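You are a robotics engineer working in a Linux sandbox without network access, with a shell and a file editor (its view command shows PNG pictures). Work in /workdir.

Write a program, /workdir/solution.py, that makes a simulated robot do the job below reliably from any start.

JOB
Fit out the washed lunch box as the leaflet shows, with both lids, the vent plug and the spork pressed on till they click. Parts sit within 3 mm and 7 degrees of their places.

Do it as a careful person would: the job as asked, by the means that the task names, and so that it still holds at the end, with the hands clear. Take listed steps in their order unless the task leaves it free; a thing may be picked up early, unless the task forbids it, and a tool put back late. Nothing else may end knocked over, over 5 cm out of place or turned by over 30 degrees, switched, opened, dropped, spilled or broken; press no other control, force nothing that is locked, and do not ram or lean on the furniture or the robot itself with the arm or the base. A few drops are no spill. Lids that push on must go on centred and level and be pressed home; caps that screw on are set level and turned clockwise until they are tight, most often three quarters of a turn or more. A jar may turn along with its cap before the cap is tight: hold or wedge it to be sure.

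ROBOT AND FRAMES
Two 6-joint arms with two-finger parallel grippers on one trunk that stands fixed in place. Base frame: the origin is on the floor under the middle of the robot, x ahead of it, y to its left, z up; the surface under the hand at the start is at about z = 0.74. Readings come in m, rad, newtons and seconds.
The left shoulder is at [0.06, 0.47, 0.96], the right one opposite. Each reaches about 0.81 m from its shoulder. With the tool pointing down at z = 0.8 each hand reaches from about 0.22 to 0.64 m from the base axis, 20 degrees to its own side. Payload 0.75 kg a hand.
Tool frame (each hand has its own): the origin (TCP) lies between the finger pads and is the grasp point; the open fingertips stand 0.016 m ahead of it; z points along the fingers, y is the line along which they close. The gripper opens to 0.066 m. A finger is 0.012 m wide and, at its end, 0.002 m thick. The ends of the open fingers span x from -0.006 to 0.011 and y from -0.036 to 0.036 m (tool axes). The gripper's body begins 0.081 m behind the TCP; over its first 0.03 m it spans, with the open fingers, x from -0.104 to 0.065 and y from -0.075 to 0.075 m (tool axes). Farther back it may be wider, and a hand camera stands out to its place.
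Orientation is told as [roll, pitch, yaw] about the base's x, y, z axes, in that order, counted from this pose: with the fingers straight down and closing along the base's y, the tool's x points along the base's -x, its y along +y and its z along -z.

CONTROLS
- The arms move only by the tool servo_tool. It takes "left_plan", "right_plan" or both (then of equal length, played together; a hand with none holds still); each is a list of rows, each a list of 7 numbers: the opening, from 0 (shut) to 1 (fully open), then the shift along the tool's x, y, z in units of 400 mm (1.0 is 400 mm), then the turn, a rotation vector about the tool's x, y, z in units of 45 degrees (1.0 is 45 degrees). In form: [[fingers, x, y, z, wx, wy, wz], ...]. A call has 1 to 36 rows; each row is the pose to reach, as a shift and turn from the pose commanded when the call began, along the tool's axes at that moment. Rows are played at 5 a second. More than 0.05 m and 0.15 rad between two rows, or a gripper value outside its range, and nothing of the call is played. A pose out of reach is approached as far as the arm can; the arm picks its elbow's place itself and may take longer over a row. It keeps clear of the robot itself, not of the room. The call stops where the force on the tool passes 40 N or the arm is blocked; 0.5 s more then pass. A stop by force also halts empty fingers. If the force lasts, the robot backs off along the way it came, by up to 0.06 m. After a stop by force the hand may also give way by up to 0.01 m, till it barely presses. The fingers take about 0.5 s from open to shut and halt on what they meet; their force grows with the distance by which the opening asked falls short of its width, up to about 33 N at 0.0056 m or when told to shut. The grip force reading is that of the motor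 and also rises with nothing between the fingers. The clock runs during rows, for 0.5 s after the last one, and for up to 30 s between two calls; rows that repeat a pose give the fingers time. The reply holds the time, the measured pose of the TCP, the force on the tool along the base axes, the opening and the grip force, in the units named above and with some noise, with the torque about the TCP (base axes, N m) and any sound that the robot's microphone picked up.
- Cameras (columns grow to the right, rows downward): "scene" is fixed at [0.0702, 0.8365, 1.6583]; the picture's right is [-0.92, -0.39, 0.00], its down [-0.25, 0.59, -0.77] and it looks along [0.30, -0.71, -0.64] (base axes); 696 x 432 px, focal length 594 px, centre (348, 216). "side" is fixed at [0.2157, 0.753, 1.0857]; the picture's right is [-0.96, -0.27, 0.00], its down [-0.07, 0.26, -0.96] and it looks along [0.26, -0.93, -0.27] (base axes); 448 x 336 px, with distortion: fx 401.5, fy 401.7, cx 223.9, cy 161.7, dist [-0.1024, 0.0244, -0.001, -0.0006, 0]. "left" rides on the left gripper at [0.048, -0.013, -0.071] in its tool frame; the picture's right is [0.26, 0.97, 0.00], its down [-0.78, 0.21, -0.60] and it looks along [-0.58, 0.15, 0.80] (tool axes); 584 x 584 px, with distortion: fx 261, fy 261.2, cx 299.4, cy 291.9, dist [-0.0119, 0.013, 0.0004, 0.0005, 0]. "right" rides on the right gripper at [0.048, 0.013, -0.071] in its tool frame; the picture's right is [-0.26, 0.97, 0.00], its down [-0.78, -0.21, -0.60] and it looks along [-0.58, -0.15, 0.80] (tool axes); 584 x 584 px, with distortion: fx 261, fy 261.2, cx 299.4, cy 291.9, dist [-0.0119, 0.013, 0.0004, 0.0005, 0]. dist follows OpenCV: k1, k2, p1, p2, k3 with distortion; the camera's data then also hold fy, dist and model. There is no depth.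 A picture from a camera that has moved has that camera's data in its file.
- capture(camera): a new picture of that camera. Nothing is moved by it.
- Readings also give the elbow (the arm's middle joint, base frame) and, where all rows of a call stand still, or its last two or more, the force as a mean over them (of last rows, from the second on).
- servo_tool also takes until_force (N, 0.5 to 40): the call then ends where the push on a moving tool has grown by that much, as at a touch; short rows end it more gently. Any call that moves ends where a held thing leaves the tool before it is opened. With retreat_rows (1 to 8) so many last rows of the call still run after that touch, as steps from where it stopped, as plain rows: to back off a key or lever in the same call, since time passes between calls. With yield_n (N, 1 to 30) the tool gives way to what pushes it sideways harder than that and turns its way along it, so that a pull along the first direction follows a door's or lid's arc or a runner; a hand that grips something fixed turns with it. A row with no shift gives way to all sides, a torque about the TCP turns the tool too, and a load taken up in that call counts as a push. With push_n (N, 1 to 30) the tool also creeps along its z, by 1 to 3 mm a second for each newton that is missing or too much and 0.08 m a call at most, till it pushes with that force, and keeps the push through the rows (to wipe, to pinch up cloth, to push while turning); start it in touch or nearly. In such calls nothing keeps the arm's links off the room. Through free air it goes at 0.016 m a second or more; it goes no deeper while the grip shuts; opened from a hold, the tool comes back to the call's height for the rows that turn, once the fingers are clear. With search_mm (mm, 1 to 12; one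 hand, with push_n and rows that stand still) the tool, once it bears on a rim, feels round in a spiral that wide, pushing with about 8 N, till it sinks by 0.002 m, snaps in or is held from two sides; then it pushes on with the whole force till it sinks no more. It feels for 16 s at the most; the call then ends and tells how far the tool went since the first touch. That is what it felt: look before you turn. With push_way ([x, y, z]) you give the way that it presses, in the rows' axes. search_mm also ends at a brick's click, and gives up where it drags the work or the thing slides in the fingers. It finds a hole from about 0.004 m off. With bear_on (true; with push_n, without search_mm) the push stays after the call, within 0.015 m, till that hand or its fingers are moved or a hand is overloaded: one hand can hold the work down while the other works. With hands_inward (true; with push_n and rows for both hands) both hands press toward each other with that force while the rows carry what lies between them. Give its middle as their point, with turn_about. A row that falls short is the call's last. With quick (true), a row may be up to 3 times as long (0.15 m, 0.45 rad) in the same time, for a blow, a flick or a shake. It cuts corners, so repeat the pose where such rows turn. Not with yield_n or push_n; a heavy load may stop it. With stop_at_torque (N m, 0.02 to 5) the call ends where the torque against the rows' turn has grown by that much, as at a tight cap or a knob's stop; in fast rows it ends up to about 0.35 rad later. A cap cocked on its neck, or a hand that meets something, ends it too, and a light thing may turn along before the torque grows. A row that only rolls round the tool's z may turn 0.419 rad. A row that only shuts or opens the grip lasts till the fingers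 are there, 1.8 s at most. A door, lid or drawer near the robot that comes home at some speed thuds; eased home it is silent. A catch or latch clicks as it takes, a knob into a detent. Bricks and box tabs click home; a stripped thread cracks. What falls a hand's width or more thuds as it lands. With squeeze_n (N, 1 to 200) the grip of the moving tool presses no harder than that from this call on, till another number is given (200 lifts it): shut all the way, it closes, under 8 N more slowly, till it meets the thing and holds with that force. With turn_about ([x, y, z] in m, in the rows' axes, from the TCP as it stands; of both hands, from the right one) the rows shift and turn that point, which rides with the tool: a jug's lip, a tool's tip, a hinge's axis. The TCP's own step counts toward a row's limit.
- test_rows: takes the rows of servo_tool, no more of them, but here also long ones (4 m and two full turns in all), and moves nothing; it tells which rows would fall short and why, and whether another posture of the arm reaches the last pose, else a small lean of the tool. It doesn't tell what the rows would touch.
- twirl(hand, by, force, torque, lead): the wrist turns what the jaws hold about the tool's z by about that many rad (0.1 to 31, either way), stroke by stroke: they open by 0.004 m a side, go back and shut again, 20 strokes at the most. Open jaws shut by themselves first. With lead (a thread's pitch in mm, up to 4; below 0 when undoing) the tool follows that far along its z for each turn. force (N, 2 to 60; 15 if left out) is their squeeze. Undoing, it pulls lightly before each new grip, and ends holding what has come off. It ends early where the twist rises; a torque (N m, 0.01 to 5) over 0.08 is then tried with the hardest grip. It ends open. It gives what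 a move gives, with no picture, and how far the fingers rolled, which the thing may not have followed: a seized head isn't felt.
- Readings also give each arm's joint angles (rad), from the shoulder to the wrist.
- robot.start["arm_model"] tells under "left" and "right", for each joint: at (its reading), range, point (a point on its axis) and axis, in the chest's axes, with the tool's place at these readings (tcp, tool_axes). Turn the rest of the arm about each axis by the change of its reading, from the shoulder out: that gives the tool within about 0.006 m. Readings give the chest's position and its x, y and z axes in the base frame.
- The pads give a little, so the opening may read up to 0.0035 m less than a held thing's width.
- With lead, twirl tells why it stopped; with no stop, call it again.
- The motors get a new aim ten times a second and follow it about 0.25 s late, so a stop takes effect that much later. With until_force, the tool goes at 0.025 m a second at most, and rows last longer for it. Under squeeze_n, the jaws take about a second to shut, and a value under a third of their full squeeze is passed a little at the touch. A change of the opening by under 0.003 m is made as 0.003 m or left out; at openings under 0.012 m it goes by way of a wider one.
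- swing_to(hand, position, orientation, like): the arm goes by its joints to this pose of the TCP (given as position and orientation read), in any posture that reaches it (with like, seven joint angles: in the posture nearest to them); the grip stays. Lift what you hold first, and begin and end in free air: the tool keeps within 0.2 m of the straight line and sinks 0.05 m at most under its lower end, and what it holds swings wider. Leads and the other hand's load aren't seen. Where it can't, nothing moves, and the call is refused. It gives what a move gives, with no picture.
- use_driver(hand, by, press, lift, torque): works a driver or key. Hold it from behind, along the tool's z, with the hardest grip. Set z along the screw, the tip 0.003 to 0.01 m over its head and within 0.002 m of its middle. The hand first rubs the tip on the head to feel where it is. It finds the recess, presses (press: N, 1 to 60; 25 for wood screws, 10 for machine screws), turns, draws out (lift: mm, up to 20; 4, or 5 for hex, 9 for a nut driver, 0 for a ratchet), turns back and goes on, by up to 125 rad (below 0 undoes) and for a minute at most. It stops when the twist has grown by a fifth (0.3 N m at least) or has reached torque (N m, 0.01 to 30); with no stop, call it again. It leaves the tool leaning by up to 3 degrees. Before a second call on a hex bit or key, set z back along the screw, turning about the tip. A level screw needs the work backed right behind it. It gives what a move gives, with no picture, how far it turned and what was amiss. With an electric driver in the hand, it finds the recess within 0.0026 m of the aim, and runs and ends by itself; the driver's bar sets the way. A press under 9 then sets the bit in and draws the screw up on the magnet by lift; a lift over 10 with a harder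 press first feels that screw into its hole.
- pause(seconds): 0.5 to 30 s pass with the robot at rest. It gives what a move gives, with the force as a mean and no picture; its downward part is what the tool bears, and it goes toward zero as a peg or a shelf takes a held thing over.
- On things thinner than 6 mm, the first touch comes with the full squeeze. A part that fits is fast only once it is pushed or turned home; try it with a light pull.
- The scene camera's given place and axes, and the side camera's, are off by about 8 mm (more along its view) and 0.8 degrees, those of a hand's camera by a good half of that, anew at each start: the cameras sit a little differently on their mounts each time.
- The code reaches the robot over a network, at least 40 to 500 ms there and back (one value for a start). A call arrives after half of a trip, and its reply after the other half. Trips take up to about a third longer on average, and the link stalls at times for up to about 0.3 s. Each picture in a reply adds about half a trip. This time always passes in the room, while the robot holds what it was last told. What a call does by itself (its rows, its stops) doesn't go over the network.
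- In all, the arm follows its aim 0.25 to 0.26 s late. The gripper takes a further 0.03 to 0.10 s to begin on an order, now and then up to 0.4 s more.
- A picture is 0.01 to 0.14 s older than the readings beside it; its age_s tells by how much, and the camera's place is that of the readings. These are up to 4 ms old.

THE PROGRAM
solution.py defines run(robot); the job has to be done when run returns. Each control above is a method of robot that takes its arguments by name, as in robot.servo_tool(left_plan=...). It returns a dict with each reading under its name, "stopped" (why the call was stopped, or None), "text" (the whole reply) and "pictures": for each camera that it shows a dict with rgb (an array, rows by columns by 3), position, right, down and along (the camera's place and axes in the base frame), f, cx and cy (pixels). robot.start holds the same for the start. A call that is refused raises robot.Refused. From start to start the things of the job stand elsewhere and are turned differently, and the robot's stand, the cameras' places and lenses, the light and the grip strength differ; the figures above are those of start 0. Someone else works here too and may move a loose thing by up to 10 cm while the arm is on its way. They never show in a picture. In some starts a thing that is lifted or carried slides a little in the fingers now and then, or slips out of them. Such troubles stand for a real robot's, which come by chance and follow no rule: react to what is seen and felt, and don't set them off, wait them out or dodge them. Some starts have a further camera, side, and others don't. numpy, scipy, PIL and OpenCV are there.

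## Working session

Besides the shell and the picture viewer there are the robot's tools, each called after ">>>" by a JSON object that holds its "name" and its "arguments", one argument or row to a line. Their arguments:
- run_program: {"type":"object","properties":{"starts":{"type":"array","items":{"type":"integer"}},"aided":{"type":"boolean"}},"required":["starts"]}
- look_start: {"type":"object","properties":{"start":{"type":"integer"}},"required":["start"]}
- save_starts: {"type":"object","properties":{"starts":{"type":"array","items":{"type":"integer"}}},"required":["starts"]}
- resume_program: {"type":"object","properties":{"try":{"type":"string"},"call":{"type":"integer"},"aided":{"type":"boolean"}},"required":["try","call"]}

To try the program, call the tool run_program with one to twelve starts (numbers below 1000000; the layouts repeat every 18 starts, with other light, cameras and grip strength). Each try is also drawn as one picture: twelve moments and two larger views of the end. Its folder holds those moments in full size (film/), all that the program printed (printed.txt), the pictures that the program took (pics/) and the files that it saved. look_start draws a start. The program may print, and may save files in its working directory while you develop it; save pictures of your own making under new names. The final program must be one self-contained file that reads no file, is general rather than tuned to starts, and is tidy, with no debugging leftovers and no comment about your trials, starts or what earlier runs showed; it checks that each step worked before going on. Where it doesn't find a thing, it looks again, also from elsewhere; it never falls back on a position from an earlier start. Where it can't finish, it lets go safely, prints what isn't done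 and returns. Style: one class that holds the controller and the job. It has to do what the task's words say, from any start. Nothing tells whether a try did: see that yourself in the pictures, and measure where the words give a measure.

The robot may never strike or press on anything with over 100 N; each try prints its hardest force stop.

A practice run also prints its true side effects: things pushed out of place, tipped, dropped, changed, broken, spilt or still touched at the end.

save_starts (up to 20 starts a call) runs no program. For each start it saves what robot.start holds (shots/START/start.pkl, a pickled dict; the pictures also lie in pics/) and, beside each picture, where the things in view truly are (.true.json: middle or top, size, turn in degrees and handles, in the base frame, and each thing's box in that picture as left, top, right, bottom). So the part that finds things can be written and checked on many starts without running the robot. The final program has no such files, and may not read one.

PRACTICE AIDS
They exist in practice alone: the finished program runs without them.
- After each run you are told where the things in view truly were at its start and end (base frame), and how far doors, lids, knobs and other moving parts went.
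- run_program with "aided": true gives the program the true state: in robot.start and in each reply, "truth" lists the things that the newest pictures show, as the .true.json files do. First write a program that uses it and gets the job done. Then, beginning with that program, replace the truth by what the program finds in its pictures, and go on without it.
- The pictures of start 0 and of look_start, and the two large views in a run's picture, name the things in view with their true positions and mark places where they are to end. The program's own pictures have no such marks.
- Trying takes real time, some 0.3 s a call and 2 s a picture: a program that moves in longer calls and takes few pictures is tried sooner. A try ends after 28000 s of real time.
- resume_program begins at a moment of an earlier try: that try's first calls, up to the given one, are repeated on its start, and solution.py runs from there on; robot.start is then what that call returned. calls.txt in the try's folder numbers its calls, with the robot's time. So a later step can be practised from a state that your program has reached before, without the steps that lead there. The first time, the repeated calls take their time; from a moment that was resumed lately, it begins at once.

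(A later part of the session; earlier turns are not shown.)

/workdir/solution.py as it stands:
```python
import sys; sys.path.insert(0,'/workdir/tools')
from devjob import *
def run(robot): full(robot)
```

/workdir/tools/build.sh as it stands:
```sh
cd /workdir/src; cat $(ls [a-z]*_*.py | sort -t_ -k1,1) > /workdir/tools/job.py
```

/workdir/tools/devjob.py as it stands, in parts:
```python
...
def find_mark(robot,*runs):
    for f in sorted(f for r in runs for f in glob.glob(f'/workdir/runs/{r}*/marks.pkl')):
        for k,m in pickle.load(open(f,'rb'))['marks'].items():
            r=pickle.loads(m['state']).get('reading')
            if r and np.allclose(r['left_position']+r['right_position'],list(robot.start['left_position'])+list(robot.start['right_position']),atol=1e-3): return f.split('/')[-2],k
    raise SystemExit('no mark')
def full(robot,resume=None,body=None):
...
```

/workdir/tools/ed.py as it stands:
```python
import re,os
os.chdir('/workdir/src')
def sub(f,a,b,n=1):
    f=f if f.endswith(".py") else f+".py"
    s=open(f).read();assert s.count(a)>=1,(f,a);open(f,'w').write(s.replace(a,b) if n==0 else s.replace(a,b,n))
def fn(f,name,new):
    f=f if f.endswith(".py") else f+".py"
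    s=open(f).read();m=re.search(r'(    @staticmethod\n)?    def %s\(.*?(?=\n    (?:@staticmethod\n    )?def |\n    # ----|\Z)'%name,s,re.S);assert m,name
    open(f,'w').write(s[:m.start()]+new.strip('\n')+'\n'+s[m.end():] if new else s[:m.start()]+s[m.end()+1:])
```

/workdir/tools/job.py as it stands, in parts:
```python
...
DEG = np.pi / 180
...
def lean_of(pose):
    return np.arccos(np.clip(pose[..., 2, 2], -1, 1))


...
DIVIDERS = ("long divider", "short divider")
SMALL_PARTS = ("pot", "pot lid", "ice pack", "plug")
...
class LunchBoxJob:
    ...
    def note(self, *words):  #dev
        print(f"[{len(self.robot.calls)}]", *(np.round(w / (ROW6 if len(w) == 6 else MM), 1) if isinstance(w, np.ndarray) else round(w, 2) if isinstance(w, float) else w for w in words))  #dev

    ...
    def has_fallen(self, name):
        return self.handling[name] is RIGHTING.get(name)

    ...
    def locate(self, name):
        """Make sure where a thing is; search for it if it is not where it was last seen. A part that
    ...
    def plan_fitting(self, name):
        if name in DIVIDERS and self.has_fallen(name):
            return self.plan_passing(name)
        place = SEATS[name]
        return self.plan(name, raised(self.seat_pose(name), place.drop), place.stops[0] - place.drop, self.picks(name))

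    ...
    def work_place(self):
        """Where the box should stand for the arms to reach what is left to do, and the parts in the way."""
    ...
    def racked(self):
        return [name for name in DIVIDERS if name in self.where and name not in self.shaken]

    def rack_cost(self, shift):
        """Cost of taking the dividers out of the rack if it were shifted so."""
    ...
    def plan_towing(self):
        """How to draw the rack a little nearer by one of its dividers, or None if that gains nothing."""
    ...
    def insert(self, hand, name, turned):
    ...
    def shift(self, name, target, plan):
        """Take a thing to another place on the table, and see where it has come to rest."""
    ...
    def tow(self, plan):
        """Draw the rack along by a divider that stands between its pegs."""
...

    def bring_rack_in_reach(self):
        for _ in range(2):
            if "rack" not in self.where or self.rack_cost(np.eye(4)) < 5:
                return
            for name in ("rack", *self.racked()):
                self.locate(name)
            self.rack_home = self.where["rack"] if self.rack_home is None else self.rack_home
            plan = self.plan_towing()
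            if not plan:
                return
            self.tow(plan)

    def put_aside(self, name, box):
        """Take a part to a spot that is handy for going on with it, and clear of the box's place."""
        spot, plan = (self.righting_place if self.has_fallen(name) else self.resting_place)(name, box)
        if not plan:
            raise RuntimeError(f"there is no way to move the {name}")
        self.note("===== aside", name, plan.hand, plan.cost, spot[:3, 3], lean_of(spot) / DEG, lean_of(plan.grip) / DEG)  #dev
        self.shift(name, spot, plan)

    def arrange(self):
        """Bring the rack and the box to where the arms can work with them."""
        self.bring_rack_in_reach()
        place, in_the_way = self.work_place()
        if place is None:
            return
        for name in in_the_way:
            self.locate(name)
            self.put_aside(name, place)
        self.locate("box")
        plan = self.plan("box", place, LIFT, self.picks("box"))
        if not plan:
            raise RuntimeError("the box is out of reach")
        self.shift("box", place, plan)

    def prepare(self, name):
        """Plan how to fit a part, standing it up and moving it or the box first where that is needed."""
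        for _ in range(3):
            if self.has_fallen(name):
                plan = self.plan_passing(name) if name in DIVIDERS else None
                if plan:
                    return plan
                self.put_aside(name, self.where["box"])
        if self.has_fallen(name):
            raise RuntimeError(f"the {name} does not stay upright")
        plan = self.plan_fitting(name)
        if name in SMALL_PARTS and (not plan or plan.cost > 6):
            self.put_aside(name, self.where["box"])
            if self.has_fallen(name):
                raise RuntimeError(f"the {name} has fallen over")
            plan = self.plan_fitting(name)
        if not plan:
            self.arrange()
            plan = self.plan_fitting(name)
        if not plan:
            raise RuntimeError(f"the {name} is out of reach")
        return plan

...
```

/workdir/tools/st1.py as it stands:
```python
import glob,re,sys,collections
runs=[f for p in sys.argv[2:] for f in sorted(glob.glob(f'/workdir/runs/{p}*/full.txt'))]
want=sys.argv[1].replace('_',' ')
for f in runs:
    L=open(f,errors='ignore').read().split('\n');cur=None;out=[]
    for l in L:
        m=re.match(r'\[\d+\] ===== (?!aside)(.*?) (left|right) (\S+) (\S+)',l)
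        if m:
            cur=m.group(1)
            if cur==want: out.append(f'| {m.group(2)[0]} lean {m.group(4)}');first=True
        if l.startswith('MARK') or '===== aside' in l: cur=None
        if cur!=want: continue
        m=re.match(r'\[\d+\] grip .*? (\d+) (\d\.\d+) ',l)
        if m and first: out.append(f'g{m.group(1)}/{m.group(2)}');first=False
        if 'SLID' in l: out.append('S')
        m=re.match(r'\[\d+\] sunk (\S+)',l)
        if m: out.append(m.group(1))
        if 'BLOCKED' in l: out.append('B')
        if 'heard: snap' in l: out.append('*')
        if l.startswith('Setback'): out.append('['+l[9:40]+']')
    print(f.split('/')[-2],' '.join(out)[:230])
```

View /workdir/runs/077_start73/film.png

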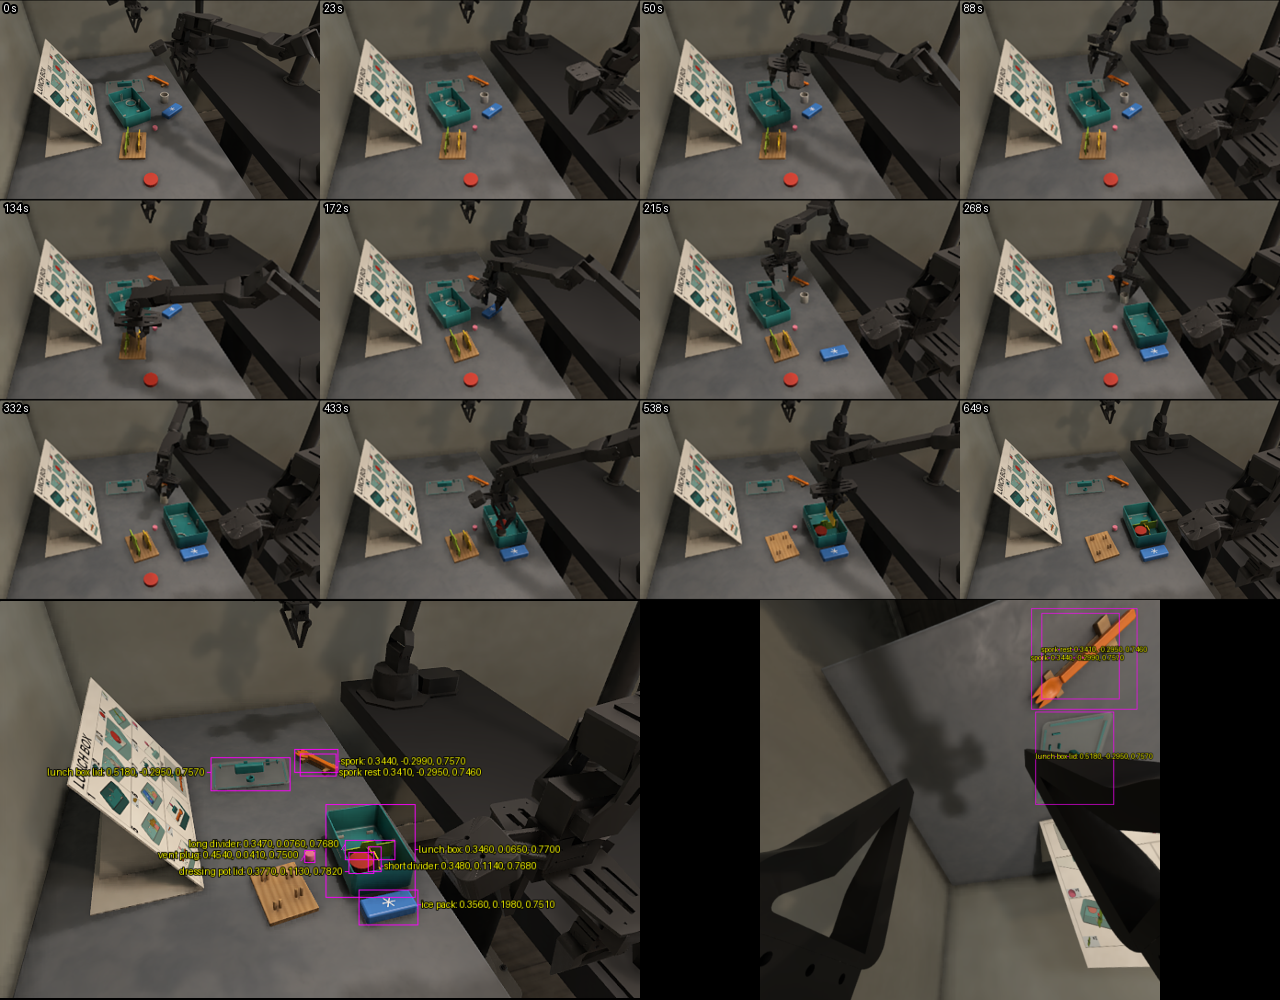

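```bash
cd /workdir/tools; cat > e132.py <<'E'
from ed import *
fn('g_job','put_aside','''
    def put_aside(self, name, box):
        """Take a part to a spot that is handy for going on with it, and clear of the box's place;
        tells whether there was a way to."""
        spot, plan = (self.righting_place if self.has_fallen(name) else self.resting_place)(name, box)
        if plan:
            self.note("===== aside", name, plan.hand, plan.cost, spot[:3, 3], lean_of(spot) / DEG, lean_of(plan.grip) / DEG)  #dev
            self.shift(name, spot, plan)
        return plan is not None
''')
sub('g_job','''            self.put_aside(name, place)
''','''            if not self.put_aside(name, place):
                raise RuntimeError(f"the {name} cannot be cleared away")
''')
fn('g_job','prepare','''
    def prepare(self, name):
        """Plan how to fit a part, standing it up and moving it or the box first where that is needed."""
        moved = False
        for _ in range(6):
            unfit = self.has_fallen(name) and name not in DIVIDERS
            plan = None if unfit else self.plan_fitting(name)
            handy = name in SMALL_PARTS and not moved
            if plan and (plan.cost < 6 or not handy):
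                return plan
            if (handy or self.has_fallen(name)) and self.put_aside(name, self.where["box"]):
                moved = not unfit
            elif plan:
                return plan
            elif self.arrange():
                moved = False
            else:
                break
        raise RuntimeError(f"the {name} is out of reach")
''')
sub('g_job','''        """Bring the rack and the box to where the arms can work with them."""
        self.bring_rack_in_reach()
        place, in_the_way = self.work_place()
        if place is None:
            return
''','''        """Bring the rack and the box to where the arms can work with them; tells whether anything was moved."""
        towed = self.bring_rack_in_reach()
        place, in_the_way = self.work_place()
        if place is None:
            return towed
''')
sub('g_job','''        self.shift("box", place, plan)
''','''        self.shift("box", place, plan)
        return True
''')
fn('g_job','bring_rack_in_reach','''
    def bring_rack_in_reach(self):
        """Draw the rack nearer if its dividers are hard to get at; tells whether it was moved."""
        tows = 0
        while tows < 2 and "rack" in self.where and self.rack_cost(np.eye(4)) >= 5:
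            for name in ("rack", *self.racked()):
                self.locate(name)
            self.rack_home = self.where["rack"] if self.rack_home is None else self.rack_home
            plan = self.plan_towing()
            if not plan:
                break
            self.tow(plan)
            tows += 1
        return tows > 0
''')
E
python e132.py; sh build.sh; cat stub_res.py; cat > stub_res.py <<'E'
import sys; sys.path.insert(0,'/workdir/tools')
from devjob import *
def run(robot): full(robot,find_mark(robot,'077','078','079','08','09','10'))
E
cp stub_res.py ../solution.py
```

```text
import sys; sys.path.insert(0,'/workdir/tools')
from devjob import *
def run(robot): full(robot,find_mark(robot,'045'))
```

>>> {"name": "resume_program", "arguments": {
  "try": "077_start73",
  "call": 416,
  "aided": true
}}

```text
start 73: the program ran to its end; ended at 918 s after 259 calls; force stops 0; side effects: none; picture: runs/078_start73/film.png
truly, at the start (base frame, m): lunch box middle [0.531, -0.097, 0.77], turned -76.0 degrees; dressing pot middle [0.363, -0.132, 0.76], turned -135.0 degrees; long divider middle [0.57, 0.095, 0.774], turned -105.0 degrees; short divider middle [0.53, 0.105, 0.774], turned -105.0 degrees; ice pack middle [0.355, -0.043, 0.751], turned 121.0 degrees; dressing pot lid middle [0.527, 0.257, 0.746], turned 102.0 degrees; lunch box lid middle [0.518, -0.295, 0.757], turned -6.0 degrees; vent plug middle [0.454, 0.041, 0.75], turned -40.0 degrees; spork middle [0.344, -0.299, 0.757], turned -59.0 degrees; peg rack middle [0.551, 0.1, 0.755], turned -105.0 degrees; spork rest middle [0.341, -0.295, 0.746], turned -59.0 degrees; leaflet middle [0.764, -0.143, 0.873], turned -88.0 degrees
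truly, at the end (base frame, m): lunch box middle [0.33, -0.049, 0.77], turned 90.0 degrees; dressing pot middle [0.36, 0.0, 0.764], turned -30.0 degrees; long divider middle [0.33, -0.038, 0.768], turned 180.0 degrees; short divider middle [0.33, 0.001, 0.768], turned -90.0 degrees; ice pack middle [0.329, -0.091, 0.755], turned 90.0 degrees; dressing pot lid middle [0.36, 0.0, 0.782], turned 129.0 degrees; lunch box lid middle [0.33, -0.049, 0.811], turned 90.0 degrees; vent plug middle [0.294, -0.049, 0.814], turned -64.0 degrees; spork middle [0.366, -0.05, 0.81], turned 90.0 degrees; juice jug middle [0.37, 0.506, 0.774], turned -90.0 degrees; dust cover middle [0.545, 0.525, 0.778], turned -90.0 degrees; spork rest middle [0.341, -0.295, 0.746], turned -59.0 degrees; juicer motor base middle [0.48, 0.725, 0.779], turned -90.0 degrees
The lunch box is fitted out.
```

```bash
cd /workdir; grep -a -v "  down\|lowered\|  press" runs/078_start73/full.txt | cut -c1-150 | head -40
```

```text
  box [0. 0. 0.] yaw 0.0;  MISSING pot
  MISSING pot lid
  MISSING long divider
  MISSING short divider
  ice pack [ 1.9  0.2 -0.2] yaw -0.3;  lid [ 1.2  0.5 -0.4] yaw -0.2;  plug [0.8 2.6 0.2] yaw 0.0;  spork [-1.7  0.1 -0.5] yaw -0.3;  rack [-8.4  1.4 
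MARK survey 417
MARK arrange 418
TRUE pot [ 49.1 -29.3   4. ] -117 tilt 0 [0.744, 0.784]
MARK pot 419
TRUE pot lid [ 49.1 -29.3  36. ] 41 tilt 0 [0.776, 0.788]
MARK pot lid 420
TRUE long divider [11.  -0.6  4. ] 90 tilt 0 [0.744, 0.792]
MARK long divider 421
TRUE short divider [49.  -0.3  4. ] -179 tilt 0 [0.744, 0.792]
MARK short divider 422
[424] track ice pack 181 0.97 [-0.  -0.1  0.2  0.1  0.   0.1] [0.1 0.1 0.4 0.3 0.3 0.1] -0.34 
[426] track box 175 0.99 [ 1.4 -0.2  0.5  0.  -0.1  0.2] [0.1 0.2 0.3 0.2 0.2 0.1] -0.05 
[431] track box 197 0.98 [ 1.5 -2.   1.4  0.  -0.2  0.3] [0.1 0.2 0.3 0.2 0.1 0.1] -0.04 
[438] closed 2.6 [-0.4  0.  -1. ] -0.14 33.3
[440] grip box 73 0.95 [-0.3  0.4  0.1 -0.4 -0.   0.2] 0.03 
[442] grip box 70 0.95 [-0.1  0.1  0.1  0.1  0.   0.1] -0.03 
[455] track box 180 0.97 [ 0.9 -0.3  0.5 -0.  -0.1 -0. ] [0.1 0.2 0.3 0.2 0.1 0.1] 0.12 
[455] ===== aside ice pack left 0.07 [300. 140. 740.] 0.0 180.0
[460] track ice pack 191 0.96 [ 0.1 -0.   0.2 -0.1 -0.  -0. ] [0.1 0.1 0.3 0.2 0.3 0.1] -0.19 
[467] closed 41.0 [ 0.2  0.  -1.6] 0.24 33.1
[469] grip ice pack 181 0.9 [ 0.2 -0.1 -0.3  0.4  0.3  0.1] -0.54 
[471] grip ice pack 183 0.92 [-0.1 -0.   0.3  0.1 -0.3 -0.1] -0.1 
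[487] track ice pack 175 0.97 [-1.4  1.4  0.   0.1 -0.  -0. ] [0.1 0.1 0.4 0.2 0.3 0.1] -0.15 
[487] ===== ice pack left 9.35 -20.0
[491] track ice pack 211 0.98 [ 0.2  0.6 -0.1  0.1  0.1 -0.1] [0.1 0.1 0.3 0.2 0.3 0.1] -0.05 
[499] closed 41.0 [ 0.1  0.  -0.2] 0.28 33.2
[501] grip ice pack 186 0.96 [ 0.1  0.  -0.3 -0.1  0.  -0.1] 0.01 
[503] grip ice pack 182 0.94 [ 0.   0.  -0.1 -0.1  0.2 -0.1] -0.13 
[503] track box 223 0.95 [-1.9 -1.   0.8 -0.  -0.2 -0.2] [0.1 0.2 0.3 0.1 0.2 0.1] 0.0 
[509] grip ice pack 179 0.92 [ 0.   0.  -0.1 -0.1  0.1 -0.1] -0.14 
[509] track box 120 0.98 [ 0.1  0.6  0.1  0.1  0.1 -0. ] [0.1 0.3 0.3 0.2 0.3 0.1] 0.11 
[509] line up 66.0 [0.7 0.7 3.  0.6 0.  0.1]
[516] grip ice pack 107 0.95 [-0.3 -0.1 -0.  -0.1  0.2 -0.3] -0.26 
[516] track box 114 0.92 [ 0.2  0.1  0.4 -0.2  0.2  0.2] [0.2 0.2 0.2 0.1 0.1 0.2] 0.1 
[516] line up 18.0 [-0.4  0.8  3.1  0.6 -0.   0.3]
```

```bash
cd /workdir; ls; ls runs | tail -20; cd tools; python st1.py 2>&1 | head -20
```

```text
pics
runs
shots
solution.py
src
src_ctx10
src_ctx11
src_ctx12
src_ctx13
src_ctx14
src_ctx8
src_ctx9
start0
tools
view
076_start66
076_start67
076_start68
076_start69
076_start70
076_start71
076_start72
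077_start73
077_start74
077_start75
077_start76
077_start77
077_start78
077_start79
077_start80
077_start81
077_start82
077_start83
077_start84
078_start73
Traceback (most recent call last):
  File "/workdir/tools/st1.py", line 3, in <module>
    want=sys.argv[1].replace('_',' ')
         ~~~~~~~~^^^
IndexError: list index out of range
```

```bash
cd /workdir; wc -l src/*.py; cat src/a_head.py src/b2_const.py
```

```text
   228 src/a_head.py
    37 src/b2_const.py
   131 src/b_shapes.py
   510 src/c_core.py
   328 src/d_survey.py
   296 src/e_plan.py
   397 src/f_hand.py
   149 src/g_job.py
  2076 total
"""Fit out the lunch box as its leaflet shows.

Poses are 4 x 4 matrices in metres. The shapes of the things are given in millimetres, in frames
at the middle of their undersides. The hand cameras fit these shapes to the pictures; the same
fits tell how far the arms truly are from their readings.
"""
from copy import copy
from types import SimpleNamespace

import cv2
import numpy as np
from numpy.linalg import inv, norm
from scipy.optimize import least_squares
from scipy.spatial.distance import cdist

MM = 0.001
DEG = np.pi / 180
TABLE = 0.74
FALLEN = 25 * DEG       # a part that leans more has fallen over
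HANDS = ("left", "right")

# ---------------------------------------------------------------- geometry


def turn(vector):
    """Rotation matrices of rotation vectors."""
    vector = np.asarray(vector, float)
    angle = norm(vector, axis=-1)[..., None, None]
    cross = np.cross(np.eye(3), vector[..., None, :])
    return (np.eye(3) + np.sinc(angle / np.pi) * cross
            + 0.5 * np.sinc(angle / (2 * np.pi)) ** 2 * cross @ cross)


def turn_of(matrix):
    """Rotation vector of a rotation by less than half a turn."""
    axis = 0.5 * (matrix[[2, 0, 1], [1, 2, 0]] - matrix[[1, 2, 0], [2, 0, 1]])
    return axis / np.sinc(np.arctan2(norm(axis), 0.5 * (np.trace(matrix) - 1)) / np.pi)


def about(axis, angle):
    """Rotation about the x (0), y (1) or z (2) axis."""
    return turn(np.multiply.outer(angle, np.eye(3)[axis]))


def frame(rotation=np.eye(3), position=(0, 0, 0)):
    shape = np.broadcast_shapes(np.shape(rotation)[:-2], np.shape(position)[:-1])
    pose = np.zeros(shape + (4, 4))
    pose[..., :3, :3], pose[..., :3, 3], pose[..., 3, 3] = rotation, position, 1
    return pose


def level(x, y, z=TABLE, yaw=0.0):
    return frame(about(2, yaw), np.stack(np.broadcast_arrays(x, y, z), -1))


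def nudge(step):
    """Pose of a shift and a rotation vector."""
    return frame(turn(step[3:]), step[:3])


def step_of(pose):
    return np.r_[pose[:3, 3], turn_of(pose[:3, :3])]


def raised(pose, height):
    return frame(position=(0, 0, height)) @ pose


def apply(pose, points):
    return points @ np.swapaxes(pose[..., :3, :3], -1, -2) + pose[..., None, :3, 3]


def yaw_of(pose):
    return np.arctan2(pose[..., 1, 0], pose[..., 0, 0])


def lean_of(pose):
    return np.arccos(np.clip(pose[..., 2, 2], -1, 1))


def flatten(pose, z=None):
    return level(pose[0, 3], pose[1, 3], pose[2, 3] if z is None else z, yaw_of(pose))


def wrap(angle):
    return (angle + np.pi) % (2 * np.pi) - np.pi


def ramp(value, low, high):
    return np.clip((value - low) / (high - low), 0, 1)


# ---------------------------------------------------------------- arms

SHOULDER = {"left": np.array([0.06, 0.47, 0.96]), "right": np.array([0.06, -0.47, 0.96])}
UPPER_ARM, UPPER_BEND, FOREARM, WRIST_TO_TOOL = np.hypot(0.3, 0.06), np.arctan2(0.06, 0.3), 0.3, 0.1997
JOINT_LOW = np.array([-1.6, -1.1, 0.42, -1.7, 0.25, -2.75])
JOINT_HIGH = np.array([1.6, 1.195, 3.0, 1.7, 2.1, 2.75])
STIFFNESS = np.array([80.0, 390, 320, 45, 105, 50])
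CORRECTION = np.array([4, 0.01, 0.01, 5, 6, 10]) / 1000
DOWN = np.diag([-1.0, 1, -1])
FULL_OPENING = 0.066
PAD = np.array([0.0034, 0, 0.016])      # middle of the fingertips in the tool frame


def tool_pose(hand, joints):
    """Waist, shoulder, elbow, forearm roll, wrist pitch and tool roll to the tool's pose."""
    q = np.moveaxis(joints, -1, 0)
    waist = about(2, q[0])
    forearm = waist @ about(1, q[1] + q[2])
    tool = forearm @ about(2, q[3]) @ about(1, q[4]) @ about(2, q[5])
    upper = waist @ about(1, q[1] + UPPER_BEND)
    return frame(tool, SHOULDER[hand] + UPPER_ARM * upper[..., 2] + FOREARM * forearm[..., 2]
                 + WRIST_TO_TOOL * tool[..., 2])


def joints_of(hand, pose):
    """Inverse of tool_pose; out of reach the elbow comes out nearly straight."""
    x, y, z = np.moveaxis(pose[..., :3, 3] - WRIST_TO_TOOL * pose[..., :3, 2] - SHOULDER[hand], -1, 0)
    bend = (x * x + y * y + z * z - UPPER_ARM ** 2 - FOREARM ** 2) / (2 * UPPER_ARM * FOREARM)
    waist, elbow = np.arctan2(y, x), np.arccos(np.clip(bend, -1, 0.98))
    shoulder = (np.arctan2(np.hypot(x, y), z)
                - np.arctan2(FOREARM * np.sin(elbow), UPPER_ARM + FOREARM * np.cos(elbow)))
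    wrist = about(1, -shoulder - elbow) @ about(2, -waist) @ pose[..., :3, :3]
    return np.stack([waist, shoulder - UPPER_BEND, elbow + UPPER_BEND,
                     np.arctan2(wrist[..., 1, 2], wrist[..., 0, 2]), lean_of(wrist),
                     np.arctan2(wrist[..., 2, 1], -wrist[..., 2, 0])], -1)


def jacobian(hand, joints, point):
    """Shift of a point of the tool, and its turn, by each joint."""
    pose, moved = tool_pose(hand, joints), tool_pose(hand, joints + 1e-6 * np.eye(6))
    return np.array([np.r_[(each - pose)[:3] @ np.r_[point, 1], turn_of(each[:3, :3] @ pose[:3, :3].T)]
                     for each in moved]).T / 1e-6


def pointing(yaw, lean=0.0, toward=0.0):
    """Tool down and turned by yaw, with the fingertips then leant toward an azimuth."""
    return about(2, toward) @ about(1, -lean) @ about(2, yaw - toward) @ DOWN


def finger(opening, side, part):
    """Corners of a finger's tapered end, or of its root, in the tool frame."""
    sections = {"end": ((16, -1.6, 8.3, 0, 1.8), (-24, -15.4, 16.6, 3.6, 18.4)),
                "shank": ((-24, -15.4, 16.6, 1, 18.4), (-45, -21, 22, 1, 26)),
                "root": ((-33, 10, 19, 0, 21), (-40, 10, 25, 0, 23), (-47, -21, 28, 0, 26),
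                         (-62, -21, 28, 0, 34))}[part]
    return np.array([(x * MM, side * (opening / 2 + y * MM), z * MM) for z, x0, x1, y0, y1 in sections
                     for x in (x0, x1) for y in (y0, y1)])


def grid(x, y, z):
    return np.stack(np.meshgrid(x, y, z), -1).reshape(-1, 3) * MM


GRIPPER_BODY = np.vstack([grid(np.linspace(-104, 65, 10), np.linspace(-75, 75, 9), -81),
                          grid((45, 65), (-30, -10, 10, 30), -60), grid((-104, 65), (-75, 0, 75), (-111, -135))])


def gripper(opening):
    """Points on the gripper's underside, and how much room each needs."""
    corners = np.array([finger(opening, side, part) for side in (-1, 1) for part in ("end", "shank")])
    points = np.linspace(corners[:, :4], corners[:, 4:], 7)
    points = np.linspace(points[..., :2, :], points[..., 2:, :], 3).reshape(-1, 3)
    return np.vstack([points, GRIPPER_BODY]), np.r_[np.zeros(len(points)), np.full(len(GRIPPER_BODY), 0.008)]


def gap_between(giver, taker):
    """How far two grippers at these poses stay apart when one passes a divider to the other."""
    (first, first_room), (second, second_room) = gripper(0.044), gripper(0.034)
    return (cdist(apply(giver, first), apply(taker, second)) - first_room[:, None] - second_room).min()


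# ---------------------------------------------------------------- shapes

# hue, its tolerance (degrees), and the saturations between which a pixel comes to count
COLOURS = {"teal": (180, 18, 0.1, 0.5), "pale teal": (176, 26, 0.09, 0.2),
           "green": (72, 16, 0.4, 0.6), "yellow": (44, 7.5, 0.55, 0.7),
           "blue": (215, 14, 0.25, 0.45), "red": (5, 9, 0.35, 0.55),
           "orange": (24, 9, 0.5, 0.66), "wood": (31, 9, 0.25, 0.4), "pink": (343, 12, 0.17, 0.32)}


def circle(radius, z, x=0, y=0):
    angle = np.linspace(0, 2 * np.pi, 40, endpoint=False)
    return np.c_[x + radius * np.cos(angle), y + radius * np.sin(angle), np.full(40, z)] * MM


def rounded(half_x, half_y, radius, z, x=0, y=0):
    angle = (np.arange(4)[:, None] + np.linspace(0, 1, 5)).ravel() * np.pi / 2
    corner = np.repeat([(1, 1), (-1, 1), (-1, -1), (1, -1)], 5, 0) * (half_x - radius, half_y - radius)
    return np.c_[corner + radius * np.c_[np.cos(angle), np.sin(angle)] + (x, y), np.full(20, z)] * MM


def pillow(half_x, half_y, radius, low, high, x=0):
    """A block with all its edges rounded."""
    return np.vstack([rounded(half_x - radius * (1 - c), half_y - radius * (1 - c), radius * c, z, x)
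                      for c, s in ((1, 0), (0.87, 0.5), (0.5, 0.87), (0.02, 1))
                      for z in (low + radius * (1 - s), high - radius * (1 - s))])


def block(x, y, z):
    """Corners of a block from its ranges."""
    return np.array([(a, b, c) for a in x for b in y for c in z], float) * MM


def lump(colour, *points):
    """A convex piece, seen by its outline."""
    return SimpleNamespace(colour=colour, points=np.vstack(points), inner=False, facing=1, opens=0)


def inlay(colour, *points):
    """A convex piece that is seen within the thing's outline."""
    return SimpleNamespace(colour=colour, points=np.vstack(points), inner=True, facing=1, opens=0)


def hole(colour, *points, opens=0):
    """An opening, seen by the colour round it; a cup's shows only from the way along z that it opens."""
    return SimpleNamespace(colour=colour, points=np.vstack(points), inner=True, facing=-1, opens=opens)


def shape(pieces, solids, symmetry, glass=(), fallen=None):
    """Solids are blocks that hide and obstruct, glass only obstructs; symmetry is the least turn
    that changes nothing. A thing may show other pieces when it has fallen over."""
    bounds = np.array([(solid.min(0), solid.max(0)) for solid in (*solids, *glass)])
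    turns = frame(about(2, np.arange(0, 360, symmetry or 15) * DEG))
    return SimpleNamespace(pieces=pieces, fallen=fallen or pieces, solids=bounds, opaque=bounds[:len(solids)],
                           symmetry=symmetry, turns=turns, size=bounds[:, 1].max(0) - bounds[:, 0].min(0))

TIPPY_PARTS = (*DIVIDERS, "plug")       # they may fall over whenever they are let go
BULKY_PARTS = ("ice pack", "lid")       # over their places they hide the box, so it is first looked at from aside
VAGUE_PARTS = ("pot lid", "spork")      # in the hand, some of their outline fits badly even when they have not slid
ROW_UNITS = np.array([0.4] * 3 + [np.pi / 4] * 3)
MOUNT_SPREAD = np.array([3 * MM, 3 * MM, 7 * MM, 0.4 * DEG, 0.4 * DEG, 0.4 * DEG])
MOUNT_FLOOR = np.array([0.3 * MM, 0.3 * MM, 0.4 * MM, 0.12 * DEG, 0.12 * DEG, 0.12 * DEG])
ERROR_SPREAD = np.r_[np.array([1.2, 0.4, 0.4, 4, 2.5, 0.8]) * DEG, 6 * MM, 6 * MM, 4 * MM, MOUNT_SPREAD]
SIGHTING_FLOOR = np.array([0.4 * MM, 0.4 * MM, 0.4 * MM, 0.15 * DEG, 0.15 * DEG, 0.15 * DEG])
STANDING = np.array([10 * MM, 10 * MM, 0.7 * MM, 0.3 * DEG, 0.3 * DEG, 10 * DEG])
LOOSE = np.array([20 * MM, 20 * MM, 20 * MM, 5 * DEG, 5 * DEG, 10 * DEG])

FEET = {"long divider": (0.01,), "short divider": (0.01,), "spork": (0.012, 0)}
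WORKSPACE = np.array([(0.2, -0.62), (0.74, 0.48)])
LEFT_BOUND = 0.38       # beyond it stand things that do not belong to the job
CALIBRATION_VIEWS = ((0, 10, 0.2), (-80, 20, 0.2), (-140, 10, 0.24), (140, 25, 0.24), (70, 10, 0.2), (0, 35, 0.22))
LOW_VIEWS = np.array([frame(pointing(yaw, 40 * DEG, yaw), about(2, yaw) @ (-back, 0, height))
                      for yaw in np.arange(0, 360, 20) * DEG for back, height in ((0.03, 0.045), (0.06, 0.08))])
SAFE_HEIGHT = 0.9
UPRIGHT = np.eye(3)
MEETINGS = np.array([frame(about(2, yaw * DEG) @ about(0, tilt * DEG), (x, y, 0.92))
                     for x in (0.28, 0.34, 0.4) for y in (-0.06, 0, 0.06)
                     for yaw in range(0, 360, 15) for tilt in (-54, -45, -36, 36, 45, 54)])
STAND_EDGE = np.array([0.185, 0.865])       # x and z of the upper front edge
LEAFLET_WIDTH, LEAFLET_SLOPE = 0.42, 0.4
PARKED = {hand: frame(pointing(0), (0.36, SHOULDER[hand][1], 1.02)) for hand in HANDS}
LIFT = 0.03
MOVED = 0.012       # two sightings of a thing that lies still are closer than this
ROOM = {"rack": 0.012, "lid": 0.012, "long divider": 0.012, "short divider": 0.012}
BLEEDING = 0.3
UNMOVED = np.array([1.5 * MM, 1.5 * MM, 0.7 * MM, 0.3 * DEG, 0.3 * DEG, 1 * DEG])
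IN_HAND = np.array([0.4 * MM, 0.3 * MM, 0.3 * MM, 0.3 * DEG, 0.3 * DEG, 0.3 * DEG])
GUIDED = np.array([0.7 * MM, 0.4 * MM, 1.0 * MM, 0.7 * DEG, 1.5 * DEG, 0.3 * DEG])
SEATED = np.array([1.5 * MM, 1.5 * MM, 0.5 * MM, 0.2 * DEG, 0.2 * DEG, 2 * DEG])
PICKED = np.array([1.2 * MM, 0.6 * MM, 0.8 * MM, 0.6 * DEG, 0.7 * DEG, 0.7 * DEG])
SLIPPED = np.array([1.0 * MM, 0.3 * MM, 1.0 * MM, 0.1 * DEG, 0.7 * DEG, 0.1 * DEG])
PASSED = np.array([2 * MM, 2 * MM, 2 * MM, 0.4 * DEG, 0.4 * DEG, 0.4 * DEG])
ROW6 = np.array([MM] * 3 + [DEG] * 3)  #dev
```

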